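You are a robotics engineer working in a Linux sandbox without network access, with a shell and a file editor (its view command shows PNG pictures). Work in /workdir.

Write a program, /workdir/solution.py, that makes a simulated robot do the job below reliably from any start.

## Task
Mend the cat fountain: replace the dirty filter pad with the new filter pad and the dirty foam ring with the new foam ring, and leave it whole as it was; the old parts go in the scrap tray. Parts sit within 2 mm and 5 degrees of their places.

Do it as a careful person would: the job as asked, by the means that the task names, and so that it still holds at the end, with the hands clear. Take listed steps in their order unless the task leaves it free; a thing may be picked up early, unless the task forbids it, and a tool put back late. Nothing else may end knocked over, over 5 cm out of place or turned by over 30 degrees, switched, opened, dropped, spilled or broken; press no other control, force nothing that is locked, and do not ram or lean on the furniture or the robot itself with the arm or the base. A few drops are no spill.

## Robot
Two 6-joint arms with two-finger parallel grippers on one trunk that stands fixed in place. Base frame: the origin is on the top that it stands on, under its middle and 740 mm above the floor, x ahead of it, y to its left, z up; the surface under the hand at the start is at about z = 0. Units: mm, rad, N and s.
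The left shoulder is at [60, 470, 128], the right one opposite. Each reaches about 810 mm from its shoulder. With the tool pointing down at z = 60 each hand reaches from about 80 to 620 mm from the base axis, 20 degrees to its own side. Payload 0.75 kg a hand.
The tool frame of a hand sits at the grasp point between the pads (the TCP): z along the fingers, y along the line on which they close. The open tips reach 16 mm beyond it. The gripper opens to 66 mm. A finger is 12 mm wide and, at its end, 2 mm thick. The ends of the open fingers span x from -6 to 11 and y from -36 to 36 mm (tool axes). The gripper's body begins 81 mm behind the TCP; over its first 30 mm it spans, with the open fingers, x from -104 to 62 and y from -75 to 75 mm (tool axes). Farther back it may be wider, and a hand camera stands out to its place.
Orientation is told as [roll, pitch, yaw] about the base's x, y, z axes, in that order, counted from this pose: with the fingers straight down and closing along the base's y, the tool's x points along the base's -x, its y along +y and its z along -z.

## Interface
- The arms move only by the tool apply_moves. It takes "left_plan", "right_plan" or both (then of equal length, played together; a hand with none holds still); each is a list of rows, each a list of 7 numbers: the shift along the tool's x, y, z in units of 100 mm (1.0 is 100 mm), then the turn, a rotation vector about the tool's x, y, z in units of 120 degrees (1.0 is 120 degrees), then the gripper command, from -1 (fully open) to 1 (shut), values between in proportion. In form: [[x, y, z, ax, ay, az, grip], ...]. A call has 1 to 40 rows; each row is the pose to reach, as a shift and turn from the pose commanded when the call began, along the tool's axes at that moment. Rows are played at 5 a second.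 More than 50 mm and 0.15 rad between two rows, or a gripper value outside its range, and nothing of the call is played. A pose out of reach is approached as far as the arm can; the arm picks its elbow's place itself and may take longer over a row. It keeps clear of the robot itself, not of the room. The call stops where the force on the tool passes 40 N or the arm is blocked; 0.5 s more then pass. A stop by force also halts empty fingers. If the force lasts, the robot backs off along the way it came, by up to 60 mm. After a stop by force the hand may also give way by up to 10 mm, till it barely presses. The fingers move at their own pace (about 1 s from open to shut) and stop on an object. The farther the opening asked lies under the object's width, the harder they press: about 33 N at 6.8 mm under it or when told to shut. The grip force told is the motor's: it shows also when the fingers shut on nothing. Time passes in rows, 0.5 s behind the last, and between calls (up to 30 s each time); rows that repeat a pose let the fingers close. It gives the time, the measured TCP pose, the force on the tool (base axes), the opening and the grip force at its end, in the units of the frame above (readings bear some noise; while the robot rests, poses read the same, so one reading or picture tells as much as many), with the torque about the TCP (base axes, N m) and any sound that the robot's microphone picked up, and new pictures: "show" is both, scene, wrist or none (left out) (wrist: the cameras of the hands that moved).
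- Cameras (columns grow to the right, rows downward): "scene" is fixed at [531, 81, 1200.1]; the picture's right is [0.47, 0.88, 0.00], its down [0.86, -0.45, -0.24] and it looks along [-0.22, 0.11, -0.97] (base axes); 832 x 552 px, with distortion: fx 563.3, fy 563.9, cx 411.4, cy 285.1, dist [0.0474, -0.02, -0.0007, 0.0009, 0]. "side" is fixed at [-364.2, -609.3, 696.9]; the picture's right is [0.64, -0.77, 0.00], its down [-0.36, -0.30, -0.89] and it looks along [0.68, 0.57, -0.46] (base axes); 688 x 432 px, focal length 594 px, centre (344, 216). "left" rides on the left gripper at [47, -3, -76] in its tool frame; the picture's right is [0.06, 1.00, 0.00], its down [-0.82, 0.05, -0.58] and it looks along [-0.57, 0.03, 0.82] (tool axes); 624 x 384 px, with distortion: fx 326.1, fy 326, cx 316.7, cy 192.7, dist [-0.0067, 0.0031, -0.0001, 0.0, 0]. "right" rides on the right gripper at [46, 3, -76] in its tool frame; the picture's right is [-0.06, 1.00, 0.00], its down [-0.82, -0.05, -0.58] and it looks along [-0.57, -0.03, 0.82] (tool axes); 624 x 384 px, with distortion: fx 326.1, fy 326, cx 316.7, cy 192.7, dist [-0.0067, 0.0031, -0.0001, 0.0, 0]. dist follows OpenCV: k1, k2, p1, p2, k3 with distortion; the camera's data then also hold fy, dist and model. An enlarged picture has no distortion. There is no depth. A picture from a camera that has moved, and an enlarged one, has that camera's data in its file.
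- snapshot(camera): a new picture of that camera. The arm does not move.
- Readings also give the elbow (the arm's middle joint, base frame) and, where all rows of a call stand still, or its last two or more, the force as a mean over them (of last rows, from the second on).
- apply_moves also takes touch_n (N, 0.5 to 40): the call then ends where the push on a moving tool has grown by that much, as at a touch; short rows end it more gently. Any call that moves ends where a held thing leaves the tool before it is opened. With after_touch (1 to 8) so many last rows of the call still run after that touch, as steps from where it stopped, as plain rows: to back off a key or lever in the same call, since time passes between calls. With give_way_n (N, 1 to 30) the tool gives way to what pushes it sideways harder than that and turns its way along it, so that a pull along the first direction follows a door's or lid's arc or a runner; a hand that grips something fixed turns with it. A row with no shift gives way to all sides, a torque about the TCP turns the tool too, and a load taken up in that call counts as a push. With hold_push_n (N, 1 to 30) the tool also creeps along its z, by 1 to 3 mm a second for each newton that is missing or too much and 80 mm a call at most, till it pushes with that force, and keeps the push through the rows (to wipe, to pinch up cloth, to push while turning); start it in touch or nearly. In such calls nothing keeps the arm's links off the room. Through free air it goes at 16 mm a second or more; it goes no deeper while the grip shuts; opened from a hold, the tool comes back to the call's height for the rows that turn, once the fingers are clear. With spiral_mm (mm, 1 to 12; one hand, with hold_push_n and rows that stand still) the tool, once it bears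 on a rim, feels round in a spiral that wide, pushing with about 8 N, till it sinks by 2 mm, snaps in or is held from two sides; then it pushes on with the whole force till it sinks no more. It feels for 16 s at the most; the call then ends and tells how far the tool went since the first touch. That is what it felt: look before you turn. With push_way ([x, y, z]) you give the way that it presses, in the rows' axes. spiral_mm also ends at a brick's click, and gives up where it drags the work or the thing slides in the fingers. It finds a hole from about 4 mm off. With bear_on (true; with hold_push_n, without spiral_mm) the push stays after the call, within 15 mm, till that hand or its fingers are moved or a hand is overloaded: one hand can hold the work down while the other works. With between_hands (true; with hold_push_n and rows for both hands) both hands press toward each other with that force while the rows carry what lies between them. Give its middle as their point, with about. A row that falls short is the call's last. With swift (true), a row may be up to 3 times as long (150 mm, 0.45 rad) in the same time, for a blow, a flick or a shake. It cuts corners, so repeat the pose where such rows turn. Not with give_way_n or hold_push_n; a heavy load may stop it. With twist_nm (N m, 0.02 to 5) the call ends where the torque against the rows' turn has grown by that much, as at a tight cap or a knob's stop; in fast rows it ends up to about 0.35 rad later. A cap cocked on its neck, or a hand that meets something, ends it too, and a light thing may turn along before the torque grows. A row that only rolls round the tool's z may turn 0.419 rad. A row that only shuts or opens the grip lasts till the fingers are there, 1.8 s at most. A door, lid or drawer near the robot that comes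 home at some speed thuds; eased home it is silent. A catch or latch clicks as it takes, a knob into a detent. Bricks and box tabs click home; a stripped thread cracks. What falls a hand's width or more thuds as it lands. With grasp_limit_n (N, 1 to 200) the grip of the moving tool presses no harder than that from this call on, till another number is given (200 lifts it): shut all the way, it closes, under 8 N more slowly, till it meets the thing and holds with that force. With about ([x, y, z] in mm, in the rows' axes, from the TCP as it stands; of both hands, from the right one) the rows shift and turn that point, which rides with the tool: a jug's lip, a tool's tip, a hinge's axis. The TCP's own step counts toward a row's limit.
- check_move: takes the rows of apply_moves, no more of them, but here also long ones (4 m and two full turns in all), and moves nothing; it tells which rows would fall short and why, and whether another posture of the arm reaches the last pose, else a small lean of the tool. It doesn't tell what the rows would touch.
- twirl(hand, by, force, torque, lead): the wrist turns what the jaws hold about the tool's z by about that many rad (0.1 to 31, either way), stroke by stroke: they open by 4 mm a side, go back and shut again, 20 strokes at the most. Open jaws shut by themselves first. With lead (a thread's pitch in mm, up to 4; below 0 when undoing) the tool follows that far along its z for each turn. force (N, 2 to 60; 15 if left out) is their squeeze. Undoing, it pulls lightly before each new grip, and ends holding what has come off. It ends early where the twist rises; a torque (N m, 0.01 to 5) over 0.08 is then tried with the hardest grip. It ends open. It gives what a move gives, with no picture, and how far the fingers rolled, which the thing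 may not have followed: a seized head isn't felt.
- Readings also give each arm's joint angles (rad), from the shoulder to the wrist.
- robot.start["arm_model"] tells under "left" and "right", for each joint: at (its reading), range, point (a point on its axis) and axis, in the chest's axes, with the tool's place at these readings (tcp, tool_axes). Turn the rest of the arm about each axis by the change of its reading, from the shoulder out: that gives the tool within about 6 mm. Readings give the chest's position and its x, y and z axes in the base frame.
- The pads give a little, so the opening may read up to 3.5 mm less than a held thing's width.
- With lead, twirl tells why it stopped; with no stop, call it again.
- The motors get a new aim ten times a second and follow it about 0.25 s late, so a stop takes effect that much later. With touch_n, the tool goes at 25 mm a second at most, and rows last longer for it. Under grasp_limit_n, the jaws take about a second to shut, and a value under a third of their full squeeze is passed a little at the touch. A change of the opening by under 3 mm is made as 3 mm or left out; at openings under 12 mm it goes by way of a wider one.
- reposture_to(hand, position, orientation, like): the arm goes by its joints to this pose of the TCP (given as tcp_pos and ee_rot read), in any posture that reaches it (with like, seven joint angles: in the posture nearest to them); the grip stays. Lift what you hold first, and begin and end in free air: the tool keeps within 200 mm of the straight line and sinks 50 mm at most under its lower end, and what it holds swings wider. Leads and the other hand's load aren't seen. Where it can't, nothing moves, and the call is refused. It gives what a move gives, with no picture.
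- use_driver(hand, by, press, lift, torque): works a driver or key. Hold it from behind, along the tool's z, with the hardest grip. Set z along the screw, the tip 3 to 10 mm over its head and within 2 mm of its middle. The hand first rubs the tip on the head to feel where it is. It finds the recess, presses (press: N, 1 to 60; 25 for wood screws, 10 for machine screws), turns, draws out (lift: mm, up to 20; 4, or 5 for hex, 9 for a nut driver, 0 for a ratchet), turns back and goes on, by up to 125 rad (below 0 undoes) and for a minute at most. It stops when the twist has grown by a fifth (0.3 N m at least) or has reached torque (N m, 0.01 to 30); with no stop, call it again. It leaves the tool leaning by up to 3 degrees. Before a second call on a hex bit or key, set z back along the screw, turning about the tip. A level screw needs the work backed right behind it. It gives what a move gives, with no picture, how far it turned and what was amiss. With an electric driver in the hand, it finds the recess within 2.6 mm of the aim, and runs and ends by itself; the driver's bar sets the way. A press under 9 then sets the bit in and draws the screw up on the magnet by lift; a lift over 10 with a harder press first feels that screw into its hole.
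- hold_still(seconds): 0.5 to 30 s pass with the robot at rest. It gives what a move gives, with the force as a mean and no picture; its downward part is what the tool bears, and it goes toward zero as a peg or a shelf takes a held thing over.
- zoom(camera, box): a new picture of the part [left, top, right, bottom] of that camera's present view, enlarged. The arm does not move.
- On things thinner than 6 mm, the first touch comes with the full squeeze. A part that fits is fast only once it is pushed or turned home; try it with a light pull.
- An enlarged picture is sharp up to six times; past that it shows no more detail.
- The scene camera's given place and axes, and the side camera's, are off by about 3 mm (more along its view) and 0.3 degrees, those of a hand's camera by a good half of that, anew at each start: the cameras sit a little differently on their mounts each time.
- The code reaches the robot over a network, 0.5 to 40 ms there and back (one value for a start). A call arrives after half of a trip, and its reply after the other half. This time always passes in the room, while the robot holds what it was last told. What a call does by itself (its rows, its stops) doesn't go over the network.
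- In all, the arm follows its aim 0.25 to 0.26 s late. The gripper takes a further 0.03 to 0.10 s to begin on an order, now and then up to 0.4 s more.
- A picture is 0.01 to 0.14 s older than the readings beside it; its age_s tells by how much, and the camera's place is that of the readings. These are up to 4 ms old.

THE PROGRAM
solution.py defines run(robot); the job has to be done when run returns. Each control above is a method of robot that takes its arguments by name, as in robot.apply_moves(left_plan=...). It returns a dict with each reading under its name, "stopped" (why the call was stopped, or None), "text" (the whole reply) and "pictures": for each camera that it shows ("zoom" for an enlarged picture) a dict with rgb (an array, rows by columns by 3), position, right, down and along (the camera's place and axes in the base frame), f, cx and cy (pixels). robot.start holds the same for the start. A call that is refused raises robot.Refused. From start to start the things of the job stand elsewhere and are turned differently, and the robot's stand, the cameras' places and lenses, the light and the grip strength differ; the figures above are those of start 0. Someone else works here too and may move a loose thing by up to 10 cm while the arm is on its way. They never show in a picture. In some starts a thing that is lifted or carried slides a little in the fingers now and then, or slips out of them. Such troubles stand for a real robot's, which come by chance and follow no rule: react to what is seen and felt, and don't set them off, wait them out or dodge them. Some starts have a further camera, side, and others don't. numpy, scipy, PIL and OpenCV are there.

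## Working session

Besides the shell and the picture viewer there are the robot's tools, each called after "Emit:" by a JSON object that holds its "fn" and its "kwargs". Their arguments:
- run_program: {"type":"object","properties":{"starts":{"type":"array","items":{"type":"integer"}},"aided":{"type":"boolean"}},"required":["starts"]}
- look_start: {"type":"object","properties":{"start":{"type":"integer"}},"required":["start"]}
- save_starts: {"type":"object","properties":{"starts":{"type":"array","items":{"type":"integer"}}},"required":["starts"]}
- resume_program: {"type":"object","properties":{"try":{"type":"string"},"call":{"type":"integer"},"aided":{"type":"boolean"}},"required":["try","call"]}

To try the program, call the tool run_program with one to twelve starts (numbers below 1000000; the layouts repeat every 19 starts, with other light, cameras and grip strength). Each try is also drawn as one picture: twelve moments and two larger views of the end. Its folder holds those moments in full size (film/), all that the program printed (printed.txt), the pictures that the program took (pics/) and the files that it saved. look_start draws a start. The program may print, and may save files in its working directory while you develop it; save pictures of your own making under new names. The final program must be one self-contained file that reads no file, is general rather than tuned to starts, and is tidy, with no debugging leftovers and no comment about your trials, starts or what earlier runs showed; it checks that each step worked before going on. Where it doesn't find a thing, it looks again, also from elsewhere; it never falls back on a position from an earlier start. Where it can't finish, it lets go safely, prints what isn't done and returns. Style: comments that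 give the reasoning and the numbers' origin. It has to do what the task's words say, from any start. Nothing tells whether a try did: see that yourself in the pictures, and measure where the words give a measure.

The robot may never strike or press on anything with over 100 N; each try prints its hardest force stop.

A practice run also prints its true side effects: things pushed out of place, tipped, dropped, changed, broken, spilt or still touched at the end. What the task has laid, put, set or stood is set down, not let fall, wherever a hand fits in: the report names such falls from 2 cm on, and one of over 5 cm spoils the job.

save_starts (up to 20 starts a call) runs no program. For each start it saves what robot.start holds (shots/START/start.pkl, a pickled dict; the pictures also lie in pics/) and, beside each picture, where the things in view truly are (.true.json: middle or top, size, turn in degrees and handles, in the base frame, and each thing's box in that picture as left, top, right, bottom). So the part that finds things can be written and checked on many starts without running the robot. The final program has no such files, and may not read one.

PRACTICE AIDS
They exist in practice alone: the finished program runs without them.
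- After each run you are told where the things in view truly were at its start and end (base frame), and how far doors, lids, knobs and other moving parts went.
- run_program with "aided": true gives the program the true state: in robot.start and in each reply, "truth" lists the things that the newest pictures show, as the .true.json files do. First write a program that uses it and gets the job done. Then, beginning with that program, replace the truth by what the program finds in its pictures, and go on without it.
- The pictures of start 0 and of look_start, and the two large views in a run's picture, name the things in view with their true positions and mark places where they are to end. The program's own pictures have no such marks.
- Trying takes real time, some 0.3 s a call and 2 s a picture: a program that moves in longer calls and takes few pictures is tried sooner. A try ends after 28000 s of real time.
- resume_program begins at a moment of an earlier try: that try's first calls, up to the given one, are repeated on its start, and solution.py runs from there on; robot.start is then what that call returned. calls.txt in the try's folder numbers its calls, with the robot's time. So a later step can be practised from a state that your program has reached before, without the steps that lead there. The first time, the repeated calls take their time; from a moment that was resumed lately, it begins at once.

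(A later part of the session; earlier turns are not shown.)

```bash
cd /workdir; cat src/00*.py src/10_geometry.py src/30_vision.py
```

```text
import contextlib
import itertools
import math

import cv2
import numpy as np
from scipy.spatial.transform import Rotation

DEG = math.pi / 180
UP = np.array([0.0, 0.0, 1.0])
TOOL_DOWN = np.diag([-1.0, 1.0, -1.0])      # the tool's axes at roll = pitch = yaw = 0


class Setback(Exception):
    """A step did not work out; it is worth looking again and trying anew."""


class NoWay(Setback):
    """The arm cannot get to any of the poses in question."""


class DeadEnd(Exception):
    """The job cannot go on."""


# ---------------------------------------------------------------- geometry

def turn(vector):
    return cv2.Rodrigues(np.asarray(vector, float))[0]


def turn_vector(matrix):
    return Rotation.from_matrix(matrix).as_rotvec()


def turn_about(axis, angle):
    """The turn about x, y or z (0, 1, 2); an array of angles gives an array of turns."""
    matrix = np.zeros(np.shape(angle) + (3, 3))
    a, b = (axis + 1) % 3, (axis + 2) % 3
    matrix[..., axis, axis] = 1
    matrix[..., a, a] = matrix[..., b, b] = np.cos(angle)
    matrix[..., b, a] = np.sin(angle)
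    matrix[..., a, b] = -np.sin(angle)
    return matrix


def turn_x(angle):
    return turn_about(0, angle)


def turn_y(angle):
    return turn_about(1, angle)


def turn_z(angle):
    return turn_about(2, angle)


def turn_between(a, b):
    """The smallest turn that takes the unit vector a to b."""
    axis = np.cross(a, b)
    size = norm(axis)
    if size < 1e-9:
        return np.eye(3) if a @ b > 0 else turn_x(math.pi)
    return turn(axis / size * math.atan2(size, a @ b))


def norm(vector):
    return float(np.linalg.norm(vector))


def wrap(angle, period=2 * math.pi):
    return (angle + period / 2) % period - period / 2


def heading(angle):
    return np.array([math.cos(angle), math.sin(angle), 0.0])


def circle(radius, z, count):
    """Points and tangents of a circle round the z axis."""
    angles = (np.arange(count) + 0.5) * 2 * math.pi / count
    cos, sin = np.cos(angles), np.sin(angles)
    return (np.column_stack([radius * cos, radius * sin, np.full(count, float(z))]),
            np.column_stack([-sin, cos, np.zeros(count)]))


def segment(a, b, count):
    """Points and tangents of the straight edge from a to b."""
    a, b = np.array(a, float), np.array(b, float)
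    return a + np.outer((np.arange(count) + 0.5) / count, b - a), np.tile((b - a) / norm(b - a), (count, 1))


def joined(edges):
    return tuple(np.concatenate(column) for column in zip(*edges))


def repeated(edge, times):
    """An edge and its copies, evenly spread round the z axis."""
    turns = turn_z(np.arange(times) * 2 * math.pi / times)
    return joined([(edge[0] @ R.T, edge[1] @ R.T) for R in turns])


class Pose:
    """A place p and axes R (columns). A part's frame sits in the middle of its foot, with z up its axis."""

    def __init__(self, p=(0, 0, 0), R=None):
        self.p = np.array(p, float)
        self.R = np.eye(3) if R is None else np.array(R, float)

    def __mul__(self, other):
        return Pose(self.p + self.R @ other.p, self.R @ other.R)

    def inverse(self):
        return Pose(-self.R.T @ self.p, self.R.T)

    def carry(self, points):
        return np.asarray(points) @ self.R.T + self.p

    def moved(self, shift):
        return Pose(self.p + shift, self.R)

    def raised(self, height):
        return Pose(self.p + height * UP, self.R)

    def spun(self, angle):
        return Pose(self.p, self.R @ turn_z(angle))

    def at(self, height):
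        """The point of the z axis at this height."""
        return self.p + height * self.R[:, 2]

    @property
    def tilt(self):
        return math.acos(np.clip(self.R[2, 2], -1, 1))

    @property
    def yaw(self):
        level = turn_between(self.R[:, 2], UP) @ self.R
        return math.atan2(level[1, 0], level[0, 0])


def standing(xy, z=0.0, yaw=0.0):
    return Pose([xy[0], xy[1], z], turn_z(yaw))


def between(a, b, t):
    return Pose(a.p + t * (b.p - a.p), turn(t * turn_vector(b.R @ a.R.T)) @ a.R)


def way_length(a, b):
    """From one pose to another; a radian of turn counts as 250 mm."""
    return max(norm(b.p - a.p), 250 * norm(turn_vector(b.R @ a.R.T)))


def apart(a, b):
    """The distance of two points seen from above."""
    return math.hypot(a[0] - b[0], a[1] - b[1])


# ---------------------------------------------------------------- pictures

EDGE_FLOOR = 1.2        # the least step in tone per pixel that counts as an edge; grain stays below it


class View:
    """A picture with its camera. The camera's frame: x to the right, y down, z along the view."""

    def __init__(self, picture):
        self.rgb = np.ascontiguousarray(picture["rgb"], dtype=np.uint8)
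        self.height, self.width = self.rgb.shape[:2]
        axes = np.column_stack([picture["right"], picture["down"], picture["along"]])
        self.camera = Pose(picture["position"], Rotation.from_matrix(axes).as_matrix())
        self.focal = np.array([picture["f"], picture.get("fy") or picture["f"]], float)
        self.centre = np.array([picture["cx"], picture["cy"]], float) - 0.5     # arrays count from pixel middles
        dist = picture.get("dist")
        self.dist = np.zeros(5) if dist is None else np.array(dist, float)
        self.hidden = np.zeros((self.height, self.width), np.uint8)     # where the fingers are
        self.joints = None                                              # a hand's picture: the arm's angles
        # The square root evens out the contrast between dim and bright pictures and patches.
        tone = np.sqrt(self.rgb.astype(np.float32) + 8)
        self.tone = cv2.GaussianBlur(tone * (100 / tone.mean()), (0, 0), 0.8)
        self._edge_maps = None

    def project(self, points):
        local = (np.asarray(points, float) - self.camera.p) @ self.camera.R
        depth = np.maximum(local[..., 2], 1.0)
        x, y = np.clip(local[..., 0] / depth, -1.5, 1.5), np.clip(local[..., 1] / depth, -1.5, 1.5)
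        k1, k2, p1, p2, k3 = self.dist
        rr = x * x + y * y
        gain = 1 + rr * (k1 + rr * (k2 + rr * k3))
        bent = np.stack([x * gain + 2 * p1 * x * y + p2 * (rr + 2 * x * x),
                         y * gain + p1 * (rr + 2 * y * y) + 2 * p2 * x * y], -1)
        return self.centre + self.focal * bent

    def ray(self, pixel):
        """The unit vector through this pixel."""
        bent = ((np.asarray(pixel, float) - self.centre) / self.focal).reshape(1, 1, 2)
        way = self.camera.R @ np.append(cv2.undistortPoints(bent, np.eye(3), self.dist), 1)
        return way / norm(way)

    def on_level(self, pixel, z):
        """Where the ray through this pixel meets the level z."""
        ray = self.ray(pixel)
        return self.camera.p + ray * (z - self.camera.p[2]) / min(ray[2], -0.05)

    def scale(self, point):
        """Pixels per mm at this point."""
        return self.focal[0] / max(norm(point - self.camera.p), 1.0)

    def shows(self, pixels, margin=2):
        u, v = pixels[..., 0], pixels[..., 1]
        inside = (u > margin) & (u < self.width - 1 - margin) & (v > margin) & (v < self.height - 1 - margin)
        column = np.clip(u, 0, self.width - 1).astype(int)
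        row = np.clip(v, 0, self.height - 1).astype(int)
        return inside & (self.hidden[row, column] == 0)

    @staticmethod
    def sample(image, pixels):
        grid = np.asarray(pixels, np.float32).reshape(-1, pixels.shape[-2], 2)
        values = cv2.remap(image, grid, None, cv2.INTER_LINEAR, borderMode=cv2.BORDER_REPLICATE)
        return values.reshape(pixels.shape[:-1] + image.shape[2:])

    def edge_maps(self):
        """For 8 directions: near 1 beside an edge that runs across it, near 0 on a plain surface."""
        if self._edge_maps is None:
            dx = cv2.Sobel(self.tone, cv2.CV_32F, 1, 0, scale=1 / 8)
            dy = cv2.Sobel(self.tone, cv2.CV_32F, 0, 1, scale=1 / 8)
            xx, xy, yy = (dx * dx).sum(2), (dx * dy).sum(2), (dy * dy).sum(2)
            power = xx + yy
            knee = max(6 * float(np.median(power)), 2.0)        # most of a picture is plain: the median is grain
            maps = []
            for angle in np.arange(8) * math.pi / 4:
                aligned = ((xx - yy) * math.cos(angle) + 2 * xy * math.sin(angle)) / (power + 1e-6)
                strength = np.maximum(aligned, 0) ** 2 * power / (power + knee)
                strength[self.hidden > 0] = 0
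                maps.append(cv2.GaussianBlur(strength.astype(np.float32), (0, 0), 1.2))
            self._edge_maps = np.stack(maps)
        return self._edge_maps


class Shape:
    """A turned body. outline: its section as (radius, height) corners. circles: the edges that show well, as
    (radius, height), or as (radius, height, rounding) for the outer (+) or inner (-) contour of a rounded lip.
    walls: (radius, from, to) of cylinders whose flanks show. marks: further edges as (points, tangents), which
    come round again after a turn by period."""

    def __init__(self, outline=(), circles=(), walls=(), marks=None, period=None):
        self.outline = list(outline)
        self.faces = list(zip(self.outline, self.outline[1:] + self.outline[:1]))
        self.circles, self.walls, self.marks, self.period = list(circles), list(walls), marks, period
        self.radius = max((r for r, _ in outline), default=0)
        self.height = max((z for _, z in outline), default=0)
        self.skin = np.concatenate([np.zeros((0, 3))] + [         # points all over it, 4 mm apart
            circle(r, z, math.ceil(r * math.pi / 2) + 1)[0] for a, b in self.faces
            for r, z in np.linspace(a, b, math.ceil(math.dist(a, b) / 4), endpoint=False)])

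    def edges(self, eye):
        """Points and tangents of the edges as seen from eye (all in the shape's frame)."""
        edges = [] if self.marks is None else [self.marks]
        for radius, z, *rounding in self.circles:
            points, tangents = circle(radius, z, int(np.clip(3 * radius, 24, 150)))
            if rounding:
                across = np.cross(tangents, eye - points)
                points += rounding[0] * across / np.linalg.norm(across, axis=1, keepdims=True)
            edges.append((points, tangents))
        aside = math.hypot(eye[0], eye[1])
        for radius, low, high in self.walls:
            if aside > 1.5 * radius:
                for side in (1, -1):
                    flank = (radius + 0.02) * heading(math.atan2(eye[1], eye[0]) + side * math.acos(radius / aside))
                    edges.append(segment(flank + low * UP, flank + high * UP, int((high - low) / 2)))
        return joined(edges)

    def hides(self, points, eye):
        """Which points have this body between them and the eye (all in the shape's frame)."""
        way = eye - points
        way = way / np.linalg.norm(way, axis=1, keepdims=True)
        hidden = np.zeros(len(points), bool)
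        pp, pw, ww = [(a[:, :2] * b[:, :2]).sum(1) for a, b in ((points, points), (points, way), (way, way))]
        with np.errstate(all="ignore"):
            for (r0, z0), (r1, z1) in self.faces:       # t > 0.8 mm: an edge is not hidden by its own faces
                if z0 == z1:
                    t = (z0 - points[:, 2]) / way[:, 2]
                    radius = np.sqrt(pp + 2 * t * pw + t * t * ww)
                    hidden |= (t > 0.8) & (radius > min(r0, r1)) & (radius < max(r0, r1))
                elif r0 or r1:
                    slope = (r1 - r0) / (z1 - z0)
                    radius, growth = r0 + slope * (points[:, 2] - z0), slope * way[:, 2]
                    a, b, c = ww - growth ** 2, pw - radius * growth, pp - radius ** 2
                    root = np.sqrt(b * b - a * c)
                    for t in ((-b - root) / a, (-b + root) / a):
                        z = points[:, 2] + t * way[:, 2]
                        hidden |= (t > 0.8) & (z > min(z0, z1)) & (z < max(z0, z1))
        return hidden


class Squeezed(Shape):
    """A soft body, pressed along its y axis to this part of its width."""

    def __init__(self, shape, part):
        super().__init__(shape.outline, shape.circles, shape.walls)
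        self.scale = np.array([1, part, 1])

    def edges(self, eye):
        points, tangents = super().edges(eye / self.scale)
        return points * self.scale, tangents * self.scale

    def hides(self, points, eye):
        return super().hides(points / self.scale, eye / self.scale)


class Sighting:
    """A fitted pose. count: how many edge points were found; share: their part of those in view. weight: the
    inverse covariance of (shift, turn) about the pose, in base axes."""

    def __init__(self, pose, share=0.0, count=0, weight=None):
        self.pose, self.share, self.count, self.weight = pose, share, count, weight

    @property
    def merit(self):
        return self.share ** 2 * self.count


class Model:
    """What is looked for: a rigid group of (shape, pose in the group), and the (shape, pose) that may hide it."""

    def __init__(self, bodies, others=()):
        self.bodies, self.others = list(bodies), list(others)
        self.period = max(shape.period or 0 for shape, _ in self.bodies)
        self.middle = float(np.mean([place.p[2] + shape.height / 2 for shape, place in self.bodies]))

    def visible_edges(self, view, pose):
        edges = []
        for shape, place in self.bodies:
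            points, tangents = shape.edges((pose * place).inverse().carry(view.camera.p))
            edges.append((place.carry(points), tangents @ place.R.T))
        points, tangents = joined(edges)
        keep = view.shows(view.project(pose.carry(points)))
        for shape, place in [(shape, pose * place) for shape, place in self.bodies] + self.others:
            back = place.inverse()
            keep[keep] = ~shape.hides(back.carry(pose.carry(points[keep])), back.carry(view.camera.p))
        return points[keep], tangents[keep]


def pixels_and_normals(view, pose, points, tangents):
    pixels = view.project(pose.carry(points))
    along = view.project(pose.carry(points + 0.1 * tangents)) - pixels
    along /= np.linalg.norm(along, axis=-1, keepdims=True) + 1e-9
    return pixels, np.stack([along[..., 1], -along[..., 0]], -1)


def edge_score(view, pixels, normals):
    """How well the picture's edges lie along each set of pixels (the last but one axis), 0 to 1."""
    kind = np.round(np.arctan2(normals[..., 1], normals[..., 0]) / (math.pi / 8)).astype(int) % 8
    column = np.clip(np.round(pixels[..., 0]), 0, view.width - 1).astype(int)
    row = np.clip(np.round(pixels[..., 1]), 0, view.height - 1).astype(int)
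    return view.edge_maps()[kind, row, column].mean(-1)


def edge_candidates(view, pixels, normals, reach):
    """Along each normal: the offsets of the picture's edges and their strengths (0 where there is none)."""
    steps = np.arange(-reach - 1, reach + 1.01, 0.5)
    line = pixels[:, None] + steps[None, :, None] * normals[:, None]
    profile = view.sample(view.tone, line)
    slope = np.linalg.norm(profile[:, 2:] - profile[:, :-2], axis=2)
    before, middle, after = slope[:, :-2], slope[:, 1:-1], slope[:, 2:]
    offsets = steps[2:-2] + 0.25 * np.clip((before - after) / (before - 2 * middle + after - 1e-6), -1, 1)
    peak = (middle > before) & (middle >= after) & (middle > EDGE_FLOOR) & view.shows(line[:, 2:-2], 1)
    return offsets, np.where(peak, middle, 0)


def spread(across, height, tilt, yaw=10):
    """How far off a guess may be: standard deviations in mm and degrees."""
    return np.array([across, across, height, tilt * DEG, tilt * DEG, yaw * DEG])


def fit(view, model, guess, doubt, blur=4.0):
    """Pulls the model's edges onto the picture's, from a guess that is up to blur pixels off."""
    pose, prior = guess, np.diag(1 / doubt ** 2)
    widths = [blur]
    while widths[-1] > 0.8:
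        widths.append(max(widths[-1] * 0.6, 0.8))
    for width in widths + [0.8]:
        points, tangents = model.visible_edges(view, pose)
        if len(points) < 20:
            return Sighting(guess)
        start, normals = pixels_and_normals(view, pose, points, tangents)
        offsets, strengths = edge_candidates(view, start, normals, math.ceil(2.5 * width) + 1)
        rows = np.arange(len(points))
        for _ in range(4):
            world = pose.carry(points)
            pixels = view.project(world)
            gaps = offsets - ((pixels - start) * normals).sum(1)[:, None]
            best = (np.sqrt(strengths) * np.exp(-0.5 * (gaps / width) ** 2)).argmax(1)
            gap, strength = gaps[rows, best], strengths[rows, best]
            # The errors of neighbouring points go together, so each counts as if it were 2 pixels wide.
            trust = strength / (strength + 2 * EDGE_FLOOR) / (1 + (gap / width) ** 2) ** 2 / 2 ** 2
            slide = np.column_stack([((view.project(world + 0.01 * axis) - pixels) * normals).sum(1) / 0.01
                                     for axis in np.eye(3)])
            jacobian = np.hstack([slide, np.cross(world - pose.p, slide)])
            weight = (jacobian.T * trust) @ jacobian
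            away = np.r_[pose.p - guess.p, turn_vector(pose.R @ guess.R.T)]
            step = np.linalg.solve(weight + prior, (jacobian.T * trust) @ gap - prior @ away)
            pose = Pose(pose.p + step[:3], turn(step[3:]) @ pose.R)
    if not model.period:        # nothing shows a round body's turn
        pose = Pose(pose.p, turn_between(guess.R[:, 2], pose.R[:, 2]) @ guess.R)
    found = (strength > 0) & (np.abs(gap) < 0.9)
    return Sighting(pose, float(found.mean()), int(found.sum()), weight)


def fused(sightings, guess, doubt):
    """The pose that agrees best with all these sightings of it."""
    weight, pull = np.diag(1 / doubt ** 2), np.zeros(6)
    for seen in sightings:
        weight = weight + seen.weight
        pull = pull + seen.weight @ np.r_[seen.pose.p - guess.p, turn_vector(seen.pose.R @ guess.R.T)]
    step = np.linalg.solve(weight, pull)
    return Pose(guess.p + step[:3], turn(step[3:]) @ guess.R)


def best_spin(view, model, pose):
    """The turn about the model's own axis at which its marks lie best on the picture's edges."""
    points, tangents = model.visible_edges(view, pose)
    if not model.period or len(points) < 20:
        return pose
    poses = [pose.spun(angle) for angle in np.linspace(-0.5, 0.5, 31) * model.period]
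    return max(poses, key=lambda spun: edge_score(view, *pixels_and_normals(view, spun, points, tangents)))


def slid(view, model, pose, reach, keep):
    """Slides the model's image by up to reach mm. Gives the best few (score, ray to its middle)."""
    points, tangents = model.visible_edges(view, pose)
    if len(points) < 20:
        return []
    thin = max(1, len(points) // 150)
    pixels, normals = pixels_and_normals(view, pose, points[::thin], tangents[::thin])
    middle = pose.at(model.middle)
    span = reach * view.scale(middle)
    line = np.linspace(-span, span, 2 * int(np.clip(span / 1.5, 1, 40)) + 1)
    shifts = np.stack(np.meshgrid(line, line), -1)
    scores = edge_score(view, pixels + shifts[:, :, None], normals).astype(np.float32)
    scores *= min(1, len(points) / 60)                  # a few points fit anywhere
    peaks = scores >= cv2.dilate(scores, np.ones((5, 5), np.uint8))
    best = sorted(zip(scores[peaks].tolist(), shifts[peaks].tolist()), reverse=True)[:keep]
    return [(score, view.ray(view.project(middle) + shift)) for score, shift in best]


def search(view, model, guess, doubt, reach, depths=(0,), spins=1, tries=3):
    """Looks within reach mm of the guess, at these depths along the view and so many turns about its axis."""
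    toward = guess.at(model.middle) - view.camera.p
    distance, toward = norm(toward), toward / norm(toward)
    found = []
    for depth, spin in itertools.product(depths, np.arange(spins if model.period else 1) / spins):
        pose = guess.moved(depth * toward).spun(wrap(spin, 1) * model.period)
        for score, ray in slid(view, model, pose, reach, tries):
            found.append((score, pose, ray, distance + depth))
    best = Sighting(guess)
    for _, pose, ray, distance in sorted(found, key=lambda item: -item[0])[:tries]:
        starts = [pose.moved((ray - toward) * distance)]
        if doubt[3] > 3 * DEG:                          # the image may as well be off because the camera is askew
            swing = turn_between(toward, ray)
            starts.append(Pose(view.camera.p + swing @ (pose.p - view.camera.p), swing @ pose.R))
        for start in starts:
            best = max(best, fit(view, model, start, doubt), key=lambda seen: seen.merit)
    # Edges that run side by side, like those of a rim, can hold a fit one edge off: shake it along the view.
    for nudge in (0, 0.03, -0.03, 0.06, -0.06):
        if best.count and (nudge == 0 or best.share < 0.9):
            pose = best.pose.moved(np.clip(nudge * distance, -doubt[2], doubt[2]) * toward)
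            best = max(best, fit(view, model, best_spin(view, model, pose), doubt, 2.5), key=lambda seen: seen.merit)
    return bestcat: 'src/00*.py': No such file or directory
```

```bash
cd /workdir; cat src/35_parts.py src/50_table.py
```

```text
# ---------------------------------------------------------------- the things of the job
# All sizes are in mm and were measured by fitting these shapes to pictures from many sides.

TUBE_TOP = 138.0        # everything is threaded on the pump's riser tube, whose top is chamfered

BOWL = Shape([(0, 0), (76, 0), (84.7, 79), (83.7, 79.7), (80.7, 79.7), (79.7, 79), (79.5, 64), (74, 64), (70, 6),
              (15, 6), (15, 41.7), (6, 41.7), (6, 134), (4.3, TUBE_TOP), (0, TUBE_TOP)],
             [(83.7, 78.7, 1.3), (80.7, 78.7, -1.3), (73.9, 64), (6, 41.7), (4.3, TUBE_TOP)], [(6, 41.7, 134)])
RING = Shape([(16.3, 0), (25.5, 0), (25.5, 26), (16.3, 26)],
             [(25.5, 0), (25.5, 26), (16.3, 26), (16.3, 0)], [(25.5, 0, 26)])
CAGE = Shape([(27, 0), (29.8, 0), (29.8, 37.2), (12, 37.2), (12, 50.6), (7, 50.6), (7, 35), (27, 35)],
             [(29.8, 0), (29.8, 37.2), (12, 37.2), (12, 50.6), (7, 50.6)], [(29.8, 0, 37.2), (12, 37.2, 50.6)])
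DOME = Shape([(78, 0), (78, 6), (85, 6), (85, 8), (20, 30.5), (14, 30.5), (14, 48), (7, 48), (7, 28)],
             [(85, 8), (20, 30.5), (14, 48), (7, 48)], [(14, 30.5, 48)])


def holder_shape():
    """White on white shows badly, so the three rings of holes in its floor do much of the work."""
    rim, along = circle(2, 3, 6)
    holes = [repeated((rim + [radius, 0, 0], along), count) for radius, count in ((28, 12), (44.3, 24), (60.7, 24))]
    return Shape([(7, 0), (77.4, 0), (77.4, 9.2), (74.3, 9.2), (74.3, 3), (13.5, 3), (13.5, 32.3), (12, 34), (7, 34)],
                 [(77.4, 0), (77.4, 9.2), (74.3, 9.2), (13.5, 32.3), (7, 34)], [(13.5, 3, 32.3)],
                 joined(holes), 30 * DEG)


def pad_shape(spoke, rim):
    """Half a spoke's width and the rim's inner radius as they show: against white, their flanks add to them."""
    sides = joined([segment((24, y, 7.5), (63, y, 7.5), 10) for y in (spoke, -spoke)])
    return Shape([(14.3, 0), (69, 0), (69, 7.5), (rim, 7.5), (rim, 7), (20.9, 7), (20.9, 20.5), (14.3, 20.5)],
                 [(69, 0), (69, 7.5), (rim, 7.5), (20.9, 7), (20.9, 20.5), (14.3, 20.5)], (),
                 repeated(sides, 6), 60 * DEG)


def flower_shape():
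    """Six petals of radius 12.7, 14.3 from the axis, round a knob; the notches between them lie on the y axis."""
    points, tangents = circle(12.7, 27, 48)
    free = points[:, 0] > 12.7 * math.cos(60 * DEG)
    return Shape([(0, 0), (11.5, 0), (11.5, 18), (23, 21), (23, 26.5), (9, 22.4), (9, 29.8), (0, 33)],
                 [(9, 29.8), (9, 22.4), (11.5, 0)], [(11.5, 0, 18)],
                 repeated((points[free] + [14.3, 0, 0], tangents[free]), 6), 60 * DEG)


def tray_shape():
    """The straight stretches of its rim, 250 by 170 and 30 high, with x along it; its corners are rounded."""
    shape = Shape(marks=repeated(joined([segment((-100, 85, 30), (100, 85, 30), 50),
                                         segment((125, -60, 30), (125, 60, 30), 30)]), 2))
    shape.period = math.pi
    x, y = np.mgrid[-125:126:2.5, -85:86:2.5].reshape(2, -1)
    shape.skin = np.column_stack([x, y, np.where((np.abs(x) > 121) | (np.abs(y) > 81), 30, 0)])
    shape.radius, shape.height = 125, 30
    return shape


TRAY_HALF, TRAY_FLOOR = np.array([125.0, 85.0]), 4.0
FIRM = 15.0             # N: a grip that holds the steel dome well and spares the plastic parts

_labels = itertools.count()


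class Thing:
    """pose: where it was last seen. label: names that stay in one place, for the arms' calibration. roughness: how
    far off its fitted pose may be because its shape is not known exactly."""

    def __init__(self, name, shape, roughness=spread(0.15, 0.3, 0.1)):
        self.name, self.shape, self.roughness = name, shape, roughness
        self.pose, self.label = None, None
        self.blends_in = False      # in this light it has passed for the table, as the pale bowl may
        self.touched()

    def touched(self):
        self.label = next(_labels)

    def looks_right(self, view, pose):
        return True

    def turned_like(self, pose, earlier):
        """Its marks tell its turn only within their period; the rest is known from how it was moved."""
        change, period = earlier.yaw - pose.yaw, self.shape.period
        return pose.spun(period * round(change / period) if period else change)


class Part(Thing):
    """seat: the height of its foot in the fountain. pinch, width: the height at which it is gripped and its width
    there. gates: heights of its foot at which it enters a close fit on the way down. patch: (radius, height) of a
    surface that tells by its colour whether it is a dirty one. lean, leeway: of the hand that takes it in or out.
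    force: of the grip, in N. empty: if they come closer than that, they hold at most what
    runs through the part. notched: it is gripped across its y axis."""

    def __init__(self, name, shape, seat, pinch, width, gates, patch=None, dirty=False, lean=0.0, leeway=15 * DEG,
                 force=FIRM, empty=15, notched=False):
        super().__init__(name, shape)
        self.seat, self.pinch, self.width, self.gates = seat, pinch, width, gates
        self.patch, self.dirty, self.lean, self.leeway = patch, dirty, lean, leeway
        self.force, self.empty, self.notched = force, empty, notched
        self.home_yaw = None        # its turn in the fountain at the start
        self.lost_at = None         # its last known pose, until it is found again

    def grasp(self, yaw, lean):
        """The pose of a hand that grips the part where it lies; lean counts from the part's own axis."""
        axes = turn_between(UP, self.pose.R[:, 2]) @ hand_axes(yaw, lean)
        return Pose(self.pose.at(self.pinch) - axes @ PINCH, axes)

    def goes_in(self, grip):
        """Whether a hand that holds it so stays clear of the tube and the bowl down to the seat."""
        axis, slide = grip.R[:, 2], grip.at(self.pinch) - PINCH
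        return (abs(math.atan2(-axis[0], -axis[2]) - self.lean) < self.leeway and slide @ axis < 6
                and norm(np.cross(slide, axis)) < 5)

    def looks_right(self, view, pose):
        """Old and new parts differ in colour alone: (R - B) / (R + B) is about 0.2 on the old ones' brown and -0.4 on
        the new ones' blue."""
        if self.patch is None:
            return True
        pixels = view.project(pose.carry(circle(*self.patch, 40)[0]))
        pixels = pixels[view.shows(pixels)]
        if len(pixels) < 5:
            return True
        red, _, blue = view.sample(view.rgb, pixels).astype(float).T
        return (np.median((red - blue) / (red + blue + 1)) > -0.1) == self.dirty


def ring_part(name, dirty):
    # The tube stands 95 mm above the ring and would hit the body of an upright hand, 81 mm behind the TCP. Leaning by
    # 26 degrees lets it pass on the far side while the camera clears the bowl's rim, down to 5 mm below this pinch.
    # Foam gives by about 2.5 mm a newton, and the new ring has to stay round enough to go over the pump's neck.
    return Part(name, RING, 17, 23, 51, (TUBE_TOP, 42), (21, 26), dirty, lean=26 * DEG, leeway=4 * DEG,
                force=FIRM if dirty else 2.5)


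def pad_part(name, dirty):
    shape = pad_shape(1.25, 66) if dirty else pad_shape(1.7, 65.4)
    return Part(name, shape, 67.5, 17.5, 42, (TUBE_TOP, 98), (17.6, 20.5), dirty, empty=33)


# ---------------------------------------------------------------- the table

def disc(radius):
    return cv2.getStructuringElement(cv2.MORPH_ELLIPSE, (2 * int(radius) + 1,) * 2)


def is_table(red, green, blue):
    """The top is green: by this measure about 0.2, and 0.08 where it shines; the floor stays under 0.05."""
    return (green > np.maximum(red, blue)) & (2 * green - red - blue > 0.065 * (red + green + blue + 1))


class Table:
    """A map of the top in cells of 5 mm: where it has been seen bare, and how high things stand on it."""

    CELL = 5.0
    CORNER = np.array([-200.0, -700.0])

    def __init__(self, shoulders):
        self.points = np.stack(np.mgrid[-200:760:self.CELL, -700:900:self.CELL, 0:1], -1)[:, :, 0]
        self.bare = np.zeros(self.points.shape[:2], bool)
        self.open = np.zeros_like(self.bare)        # bare from above; a hand's camera also sees under the leaflet
        self.light = np.zeros_like(self.bare)       # seen from above as something else, but not as the black robot
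        self.fixed = np.zeros(self.bare.shape, np.float32)
        # The trunk with its foot, and each arm's base with its plate, as (middle, radius, height).
        stands = [((0, 0), 55, 110), ((0, 0), 30, 600)]
        stands += [(shoulder, *size) for shoulder in shoulders for size in ((100, 25), (65, 200))]
        for middle, radius, height in stands:
            self.fixed = np.maximum(self.fixed, height * (self.distances(middle) < radius), dtype=np.float32)

    def distances(self, point):
        return np.linalg.norm(self.points[..., :2] - np.asarray(point)[:2], axis=-1)

    def cells(self, points):
        index = np.round((np.asarray(points)[..., :2] - self.CORNER) / self.CELL).astype(int)
        index = np.clip(index, 0, np.array(self.bare.shape) - 1)
        return index[..., 0], index[..., 1]

    def colours(self, view, z=0.0):
        """The picture laid flat on the level z: red, green, blue, and where it shows anything."""
        points = self.points + z * UP
        pixels = view.project(points)
        rays = points - view.camera.p
        steep = -rays[..., 2] > 0.45 * np.linalg.norm(rays, axis=-1)
        shown = view.shows(pixels) & steep & (rays @ view.camera.R[:, 2] > 0)
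        return (*np.moveaxis(view.sample(cv2.blur(view.rgb, (3, 3)), pixels).astype(float), -1, 0), shown)

    def take_in(self, view):
        red, green, blue, shown = self.colours(view)
        bare = cv2.morphologyEx((is_table(red, green, blue) & shown).astype(np.uint8), cv2.MORPH_OPEN, disc(2)) > 0
        self.bare |= bare
        if view.joints is None:
            self.open |= bare
            self.light |= shown & (red + green + blue > 220)

    def lies_under(self, thing):
        under = np.zeros(self.bare.shape, np.uint8)
        under[self.cells(thing.pose.carry(thing.shape.skin))] = 1
        under = cv2.dilate(under, disc(4)) > 0
        self.bare |= under
        self.open |= under

    def block(self, point):
        """Something unknown was met here."""
        self.fixed = np.maximum(self.fixed, 40 * (self.distances(point) < 30), dtype=np.float32)

    def heights(self, things, margin):
        """How high things stand, each grown sideways by margin mm."""
        # A large light patch ahead is the leaflet: it leans back, rising by 1.8 mm a mm to 265.
        patch = (self.light & ~self.open & (self.points[..., 0] > 150)).astype(np.uint8)
        patch = cv2.morphologyEx(patch, cv2.MORPH_CLOSE, disc(3))
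        patch = cv2.dilate(patch & cv2.dilate(cv2.erode(patch, disc(6)), disc(10)), disc(1))
        heights = np.maximum(self.fixed, patch * np.minimum(1.8 * self.CELL * np.cumsum(patch, axis=0), 270),
                             dtype=np.float32)
        for thing in things:
            points = thing.pose.carry(thing.shape.skin)
            np.maximum.at(heights, self.cells(points), points[:, 2])
        return cv2.dilate(heights, disc(margin / self.CELL))

    def clearance(self, points, heights):
        """The least height of these points above what stands beneath them."""
        return float((points[:, 2] - heights[self.cells(points)]).min())

    def room(self, things):
        """For each cell, the radius of the bare circle round it."""
        free = self.bare & (self.heights(things, 0) == 0)
        for thing in things:
            free[self.cells(thing.pose.carry(thing.shape.skin))] = False
        return self.CELL * cv2.distanceTransform(np.pad(free, 1).astype(np.uint8), cv2.DIST_L2, 5)[1:-1, 1:-1]

    def tray_in(self, view):
        """A first guess at the tray's pose from the largest red patch."""
        red, green, blue, shown = self.colours(view, 20)
        patch = (shown & (red > 1.8 * np.maximum(green, blue)) & (red > 35)).astype(np.uint8)
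        outlines = cv2.findContours(patch, cv2.RETR_EXTERNAL, cv2.CHAIN_APPROX_NONE)[0]
        largest = max(outlines, key=cv2.contourArea, default=None)
        if largest is None or cv2.contourArea(largest) * self.CELL ** 2 < 0.4 * 250 * 170:
            return None
        corners = cv2.boxPoints(cv2.minAreaRect(largest))[:, ::-1] * self.CELL + self.CORNER
        side = max(corners[1] - corners[0], corners[2] - corners[1], key=norm)
        return standing(corners.mean(0), 0, math.atan2(side[1], side[0]))

    def tiles(self, view):
        """The size and the middles of tiles so small that within one a thing's image only shifts."""
        size = 0.1 * view.camera.p[2]
        return size, np.stack(np.mgrid[-150:700:size, -600:900:size, 0:1], -1).reshape(-1, 3)
```

```bash
cd /workdir; cat src/40_arm.py
```

```text
# ---------------------------------------------------------------- the arms
# Link sizes and ranges are those of robot.start["arm_model"], written as one chain that serves both arms:
# base about z, shoulder and elbow about y, wrist about x, y and x.

UPPER_ARM = np.array([59.55, 0.0, 300.0])
FOREARM, WRIST = 300.0, 199.7
WRIST_TO_TOOL = np.array([[0.0, 0, 1], [0, 1, 0], [-1, 0, 0]])
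LOWEST = np.array([-2.95, -1.75, -1.2, -2.9, 0.15, -2.9])       # the ranges, less a margin; the elbow never quite
HIGHEST = np.array([2.95, 1.17, 1.48, 2.9, 2.14, 2.9])          # straightens, and the wrist stays bent
FULL_OPENING = 66.0
PINCH = np.array([2.5, 0.0, 8.0])       # the middle of the fingertips' flat faces, in the tool's frame

# A finger, with y counted from its gripping face: the hulls of its blade and its carriage, and three edges near its tip.
FINGER_HULLS = [[(-2.5, 0, 16), (8, 0, 16), (8, 4.5, 16), (-2.5, 4.5, 16), (19, 5, -33), (19, 24, -33), (-27, 6, -58),
                 (-27, 26, -58), (19, 6, -58), (19, 26, -58)],
                list(itertools.product((-27, 27), (13, 42), (-50, -62))) + [(19, 10, -35), (19, 24, -35)]]
FINGER_EDGES = [((-2, 0.2, 15), (-14, 3.4, -20), 20), ((-1, 0.15, 16), (7, 0.15, 16), 6),
                ((7.85, 4.5, 15.3), (15.15, 18, -19), 20)]


def on_both_fingers(points, opening):
    points = np.array(points, float) + [0, opening / 2, 0]
    return points, points * [1, -1, 1]


def chain(q):
    """The tool's place (from the shoulder) and axes at the angles q; q may be an array of postures."""
    upper = turn_z(q[..., 0]) @ turn_y(q[..., 1])
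    fore = upper @ turn_y(q[..., 2])
    hand = fore @ turn_x(q[..., 3]) @ turn_y(q[..., 4]) @ turn_x(q[..., 5])
    return upper @ UPPER_ARM + FOREARM * fore[..., 0] + WRIST * hand[..., 0], hand @ WRIST_TO_TOOL


def unchain(pose):
    """The angles that put the tool at this pose (from the shoulder), elbow up. Too far a pose gives a straight arm."""
    wrist = pose.at(-WRIST)
    upper, span = norm(UPPER_ARM), norm(wrist)
    lift = math.atan2(wrist[2], math.hypot(wrist[0], wrist[1]))
    at_shoulder = math.acos(np.clip((upper ** 2 + span ** 2 - FOREARM ** 2) / (2 * upper * span), -1, 1))
    at_wrist = math.acos(np.clip((FOREARM ** 2 + span ** 2 - upper ** 2) / (2 * FOREARM * span), -1, 1))
    base, fore = math.atan2(wrist[1], wrist[0]), at_wrist - lift
    shoulder = math.atan2(UPPER_ARM[2], UPPER_ARM[0]) - lift - at_shoulder
    rest = (turn_z(base) @ turn_y(fore)).T @ pose.R @ WRIST_TO_TOOL.T
    return np.array([base, shoulder, fore - shoulder, math.atan2(rest[1, 0], -rest[2, 0]),
                     math.acos(np.clip(rest[0, 0], -1, 1)), math.atan2(rest[0, 1], rest[0, 2])])


def hand_axes(yaw, lean=0.0):
    """The fingers point down, and by lean toward yaw; the camera is then on the near side."""
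    return turn_z(yaw) @ turn_y(-lean) @ TOOL_DOWN


class Calibration:
    """The hand truly lies several degrees from where it is read. Errors in the joints' zeros and in the seats of the
    base and the tool explain that to about 0.3 mm. They are solved from all that the hand's camera has seen: each
    thing stands upright at a known height, and stays in one place as long as it bears the same label."""

    DOUBT = np.r_[np.array([2, 1, 1, 4, 4, 3]) * DEG, 6, 6, 4, 0.6 * DEG, 0.6 * DEG, 3, 3, 4, [0.4 * DEG] * 3]
    MISFIT = 30         # a true sighting adds about 5 to the sum of squares

    def __init__(self, shoulder):
        self.shoulder = shoulder
        self.errors = np.zeros(len(self.DOUBT))
        self.records = []       # (joints, the thing's pose in the tool's frame, whitening, label, height)
        self.anchors = {}       # label: its place as known beforehand; that ties the arm's frame to the scene's
        self.places = {}        # label: solved place
        self.cost = 0.0

    def frames(self, errors):
        return (Pose(self.shoulder + errors[6:9], turn([errors[9], errors[10], 0])),
                Pose(errors[11:14], turn(errors[14:])))

    def tool(self, q):
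        base, seat = self.frames(self.errors)
        return base * Pose(*chain(q + self.errors[:6])) * seat

    def joints(self, tool):
        base, seat = self.frames(self.errors)
        return unchain(base.inverse() * tool * seat.inverse()) - self.errors[:6]

    def add(self, q, seen, thing, height):
        """Takes the sighting in, unless it contradicts the earlier ones. Tells whether it did."""
        doubt = np.linalg.inv(seen.weight + np.diag(1 / spread(100, 100, 50, 50) ** 2)) + np.diag(thing.roughness ** 2)
        whitening = np.linalg.cholesky(np.linalg.inv(doubt[:5, :5])).T
        record = (q, self.tool(q).inverse() * seen.pose, whitening, thing.label, height)
        self.anchors.setdefault(thing.label, thing.pose.p[:2])
        attempts = [(self.records, self.places, self.cost)]
        if 0 < len(self.records) < 3:           # so few may be the ones at fault: then start afresh
            attempts.append(([], {}, 0.0))
        for records, places, cost in attempts:
            solved = self.solve(records + [record], {thing.label: seen.pose.p[:2], **places})
            if solved[2] < cost + self.MISFIT:
                self.records = records + [record]
                self.errors, self.places, self.cost = solved
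                return True
        return False

    def solve(self, records, places):
        q, poses, whitening, labels, heights = zip(*records)
        q, whitening = np.array(q), np.array(whitening)
        names = list(places)
        which = np.array([names.index(label) for label in labels])
        anchors = np.array([self.anchors[name] for name in names])
        feet, axes = np.array([pose.p for pose in poses]), np.array([pose.R[:, 2] for pose in poses])
        count = len(self.DOUBT)

        def misfits(unknowns):
            errors, spots = unknowns[:count] * self.DOUBT, unknowns[count:].reshape(-1, 2)
            base, seat = self.frames(errors)
            p, R = chain(q + errors[:6])
            foot = base.carry(p + np.einsum("nij,nj->ni", R, seat.carry(feet)))
            axis = np.einsum("nij,nj->ni", R, axes @ seat.R.T) @ base.R.T
            off = np.column_stack([foot[:, :2] - spots[which], foot[:, 2] - heights, -axis[:, 1], axis[:, 0]])
            # The scene camera is good to 4 mm. Its pull levels off, as the thing may have been moved since.
            pull = (spots - anchors) / 4
            pull /= np.sqrt(1 + (pull ** 2).sum(1, keepdims=True) / 12)
            return np.concatenate([np.einsum("nij,nj->ni", whitening, off).ravel(), unknowns[:count], pull.ravel()])

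        unknowns = np.r_[self.errors / self.DOUBT, np.ravel(list(places.values()))]
        for _ in range(6):
            now = misfits(unknowns)
            slopes = np.column_stack([(misfits(unknowns + 1e-4 * unit) - now) / 1e-4
                                      for unit in np.eye(len(unknowns))])
            step = np.linalg.solve(slopes.T @ slopes + 1e-4 * np.eye(len(unknowns)), -slopes.T @ now)
            unknowns += step
            if np.abs(step).max() < 0.02:
                break
        spots = unknowns[count:].reshape(-1, 2)
        return unknowns[:count] * self.DOUBT, dict(zip(names, spots)), float((misfits(unknowns) ** 2).sum())


class Link:
    """The robot, with its latest readings."""

    def __init__(self, robot):
        self.robot, self.readings = robot, robot.start

    def call(self, control, **arguments):
        try:
            reply = getattr(self.robot, control)(**arguments)
        except self.robot.Refused as refusal:
            raise Setback(f"{control} was refused: {refusal}") from refusal
        if "left_tcp_pos" in reply:
            self.readings = reply
        return reply


def eased(length, stride):
    """Fractions of a way, one for each row: a brisk start and a slow arrival, since a joint that comes in fast
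    overshoots into its friction band."""
    marks, left = [], length
    while left > 0.3:
        left -= min(stride, 4 + 1.5 * (length - left), 0.7 + 0.4 * left)
        marks.append(1 - max(left, 0) / length)
    return marks[:-1] + [1.0]


class Arm:
    """Moves the true hand. Friction leaves each joint short of its command by an angle that depends on the way it
    turns, so each command leads by that angle, which is learnt from the moves through free air."""

    BAND = np.array([0.15, 0.9, 0.3, 0.1, 0.2, 0.12]) * DEG     # typical half widths of the friction bands
    SAG = np.array([0.0, -0.5, -0.3, 0.0, 0.0, 0.0]) * DEG      # and their typical middles
    STILL = np.array([0.02, 0.08, 0.04, 0.04, 0.04, 0.1]) * DEG     # not worth moving for: 0.5 mm at the most

    def __init__(self, link, side):
        self.link, self.side = link, side
        start = link.robot.start
        self.shoulder = np.round(np.add(start["chest position"], start["arm_model"][side]["point"][1]))
        self.calibration = Calibration(self.shoulder)
        self.lead = {1: self.SAG + self.BAND, -1: self.SAG - self.BAND}
        self.aim = self.joints()            # the posture that is commanded
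        self.opening = FULL_OPENING
        self.held, self.grip = None, None   # the part in the fingers and its pose in the tool's frame
        self.mount = self.read_pose().inverse() * View(start["pictures"][side]).camera     # in the tool's frame

    def reading(self, name):
        return np.array(self.link.readings[f"{self.side}_{name}"], float)

    def read_pose(self):
        return Pose(self.reading("tcp_pos"), Rotation.from_euler("xyz", self.reading("ee_rot")).as_matrix() @ TOOL_DOWN)

    def joints(self):
        return unchain(self.read_pose().moved(-self.shoulder))

    def pose(self):
        return self.calibration.tool(self.joints())

    def has_measured(self, thing):
        return thing.label in self.calibration.places

    def bearing(self, point):
        return math.atan2(point[1] - self.shoulder[1], point[0] - self.shoulder[0])

    def reaches(self, pose):
        q = self.calibration.joints(pose)
        # With the wrist nearer than 110 mm to the base's axis, the hand comes too close to its own arm.
        return bool(np.all((q > LOWEST) & (q < HIGHEST))) and apart(pose.at(-WRIST), self.shoulder) > 110

    def take_command(self, aim):
        """Rows count from the commanded pose, which is not reported and creeps away from their sum. This call names
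        it outright."""
        pose = Pose(*chain(aim)).moved(self.shoulder)
        self.link.call("reposture_to", hand=self.side, position=pose.p.tolist(),
                       orientation=Rotation.from_matrix(pose.R @ TOOL_DOWN).as_euler("xyz").tolist(),
                       like=self.reading("joint angles").tolist())
        self.aim = aim

    def plan(self, commands):
        """These postures as rows, in the form of a call's arguments."""
        origin, rows, last = Pose(*chain(self.aim)).inverse(), [], np.zeros(3)
        for q in commands:
            step = origin * Pose(*chain(q))
            vector = turn_vector(step.R)
            if norm(vector - last) > math.pi:       # past half a turn: go on the same way round
                vector -= 2 * math.pi * vector / norm(vector)
            rows.append(np.r_[step.p / 100, vector / (120 * DEG), 1 - 2 * self.opening / FULL_OPENING].tolist())
            last = vector
        return {f"{self.side}_plan": rows}

    def can_follow(self, poses):
        """Only the robot knows how near it lets an arm come to its body."""
        reply = self.link.call("check_move", **self.plan([self.calibration.joints(pose) for pose in poses]))
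        return "fall short" not in reply["text"]

    def play(self, commands, **options):
        """Sends postures in calls of 40 rows, none longer than the robot allows. Gives the reason if it stopped."""
        rows = []
        for last, q in zip([self.aim] + commands, commands):
            count = int(way_length(Pose(*chain(last)), Pose(*chain(q))) / 35) + 1
            rows.extend(np.linspace(last, q, count + 1)[1:])
        for first in range(0, len(rows), 40):
            batch = rows[first:first + 40]
            stopped = self.link.call("apply_moves", **self.plan(batch), **options)["stopped"]
            self.aim = self.joints() if stopped else batch[-1]
            if stopped:
                return stopped
        return None

    def follow(self, poses, trust):
        """Leads the hand through these poses, one a row. trust: the part of a miss that is laid to friction."""
        farthest = self.joints()
        lead = np.clip(self.aim - farthest, self.lead[-1], self.lead[1])
        way, commands = np.zeros(6), []
        for pose in poses:
            q = self.calibration.joints(pose)
            gone = q - farthest
            moving = (np.abs(gone) > self.STILL) | (gone * way > 0)
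            way[moving], farthest[moving] = np.sign(gone[moving]), q[moving]
            lead = np.select([way > 0, way < 0], [self.lead[1], self.lead[-1]], lead)
            commands.append(q + lead)
        stopped = self.play(commands + commands[-1:])
        if stopped:
            raise Setback(f"the {self.side} arm was stopped: {stopped}")
        self.learn(way, trust * np.clip(q - self.joints(), -self.BAND - 0.2 * DEG, self.BAND + 0.2 * DEG))

    def learn(self, way, short):
        """Part of a miss is laid to the band's width and part to its middle, which the other way shares."""
        for sign in (1, -1):
            self.lead[sign] = self.lead[sign] + np.select([way == sign, way == -sign], [1, 0.4]) * short
        middle = (self.lead[1] + self.lead[-1]) / 2
        half = np.clip((self.lead[1] - self.lead[-1]) / 2, 0.2 * self.BAND, 2.5 * self.BAND)
        self.lead = {1: middle + half, -1: middle - half}

    def along(self, corners, stride=20.0, trust=0.6):
        """From where the hand is by way of these poses, at up to stride mm a row."""
        corners = [self.pose()] + corners
        marks = np.cumsum([0] + [way_length(a, b) + 1e-6 for a, b in zip(corners, corners[1:])])
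        poses = []
        for part in np.interp(np.array(eased(marks[-1], stride)) * marks[-1], marks, range(len(corners))):
            leg = min(int(part), len(corners) - 2)
            poses.append(between(corners[leg], corners[leg + 1], part - leg))
        self.follow(poses, trust)

    def line(self, goal, stride=20.0, trust=0.6):
        self.along([goal], stride, trust)

    def settle(self, goal, point=PINCH, across=0.6, height=1.5):
        """Corrects until this point of the tool's frame is that near to where the goal has it."""
        for _ in range(6):
            off = self.pose().carry(point) - goal.carry(point)
            if norm(off[:2]) < across and abs(off[2]) < height:
                return
            self.line(goal)

    def set_fingers(self, opening, force=FIRM):
        """Gives the opening that the fingers come to."""
        self.opening = float(np.clip(opening, 0, FULL_OPENING))
        self.play([self.aim] * 2, grasp_limit_n=force)
        return float(self.reading("width"))

    def picture(self):
        return View(self.link.call("snapshot", camera=self.side)["pictures"][self.side])

    def look(self):
        """A picture from the hand, with the camera where it truly is and the fingers masked out."""
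        view = self.picture()
        view.joints = self.joints()
        for hull in FINGER_HULLS:
            for corners in on_both_fingers(hull, self.reading("width")):
                local = self.mount.inverse().carry(corners)
                pixels = view.centre + view.focal * local[:, :2] / local[:, 2:]
                cv2.fillConvexPoly(view.hidden, cv2.convexHull(np.round(pixels).astype(np.int32)), 1)
        view.hidden = cv2.dilate(view.hidden, np.ones((7, 7), np.uint8))
        return self.placed(view)

    def placed(self, view):
        view.camera = self.calibration.tool(view.joints) * self.mount
        return view

    def find_fingers(self):
        """The camera sits up to 4 mm off on its mount. The open fingers in its picture tell how."""
        view = self.picture()
        view.camera = self.mount
        edges = [segment(a, b, count) for *ends, count in FINGER_EDGES for a, b in on_both_fingers(ends, FULL_OPENING)]
        seen = search(view, Model([(Shape(marks=joined(edges)), Pose())]), Pose(), spread(3, 3, 0.2, 0.2), 5,
                      depths=(-4, -2, 0, 2, 4))
        if seen.share > 0.7:
            self.mount = seen.pose.inverse() * self.mount

    def skin(self, opening):
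        """Points all over the hand and what it holds, in the tool's frame, for keeping clear of things."""
        blade = [(x, y, z) for z in np.linspace(16, -58, 9) for x in np.linspace(-2.5, 8, 3) + np.array([-0.34, 0, 0.22])
                 * (16 - z) for y in (0, 4.5 + 0.4 * (16 - z))]
        carriage = list(itertools.product((-27, 0, 27), (13, 28, 42), (-50,)))
        body = itertools.product(np.linspace(-104, 62, 12), np.linspace(-75, 75, 11), (-81, -111))
        camera = itertools.product((47, 58, 70), (-15, 0, 15), (-74, -98))
        points = [*on_both_fingers(blade + carriage, opening), list(body), list(camera)]
        if self.held:
            points.append(self.grip.carry(self.held.shape.skin[::5]))
        return np.concatenate(points)

    def arc(self, start, goal, pull):
        """A way round the shoulder, drawn in by pull mm at its middle, as a function of 0 to 1."""
        ends = []
        for pose in (start, goal):
            bearing, yaw = self.bearing(pose.p), Pose(R=pose.R @ TOOL_DOWN).yaw
            slant = turn_vector(turn_z(-yaw) @ pose.R @ TOOL_DOWN)
            ends.append(np.r_[bearing, apart(pose.p, self.shoulder), pose.p[2], bearing + wrap(yaw - bearing), slant])

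        def pose_at(t):
            bearing, radius, z, yaw, *slant = ends[0] + t * (ends[1] - ends[0])
            place = self.shoulder + (radius - pull * math.sin(math.pi * t)) * heading(bearing)
            return Pose([place[0], place[1], z], turn_z(yaw) @ turn(slant) @ TOOL_DOWN)
        return pose_at
```

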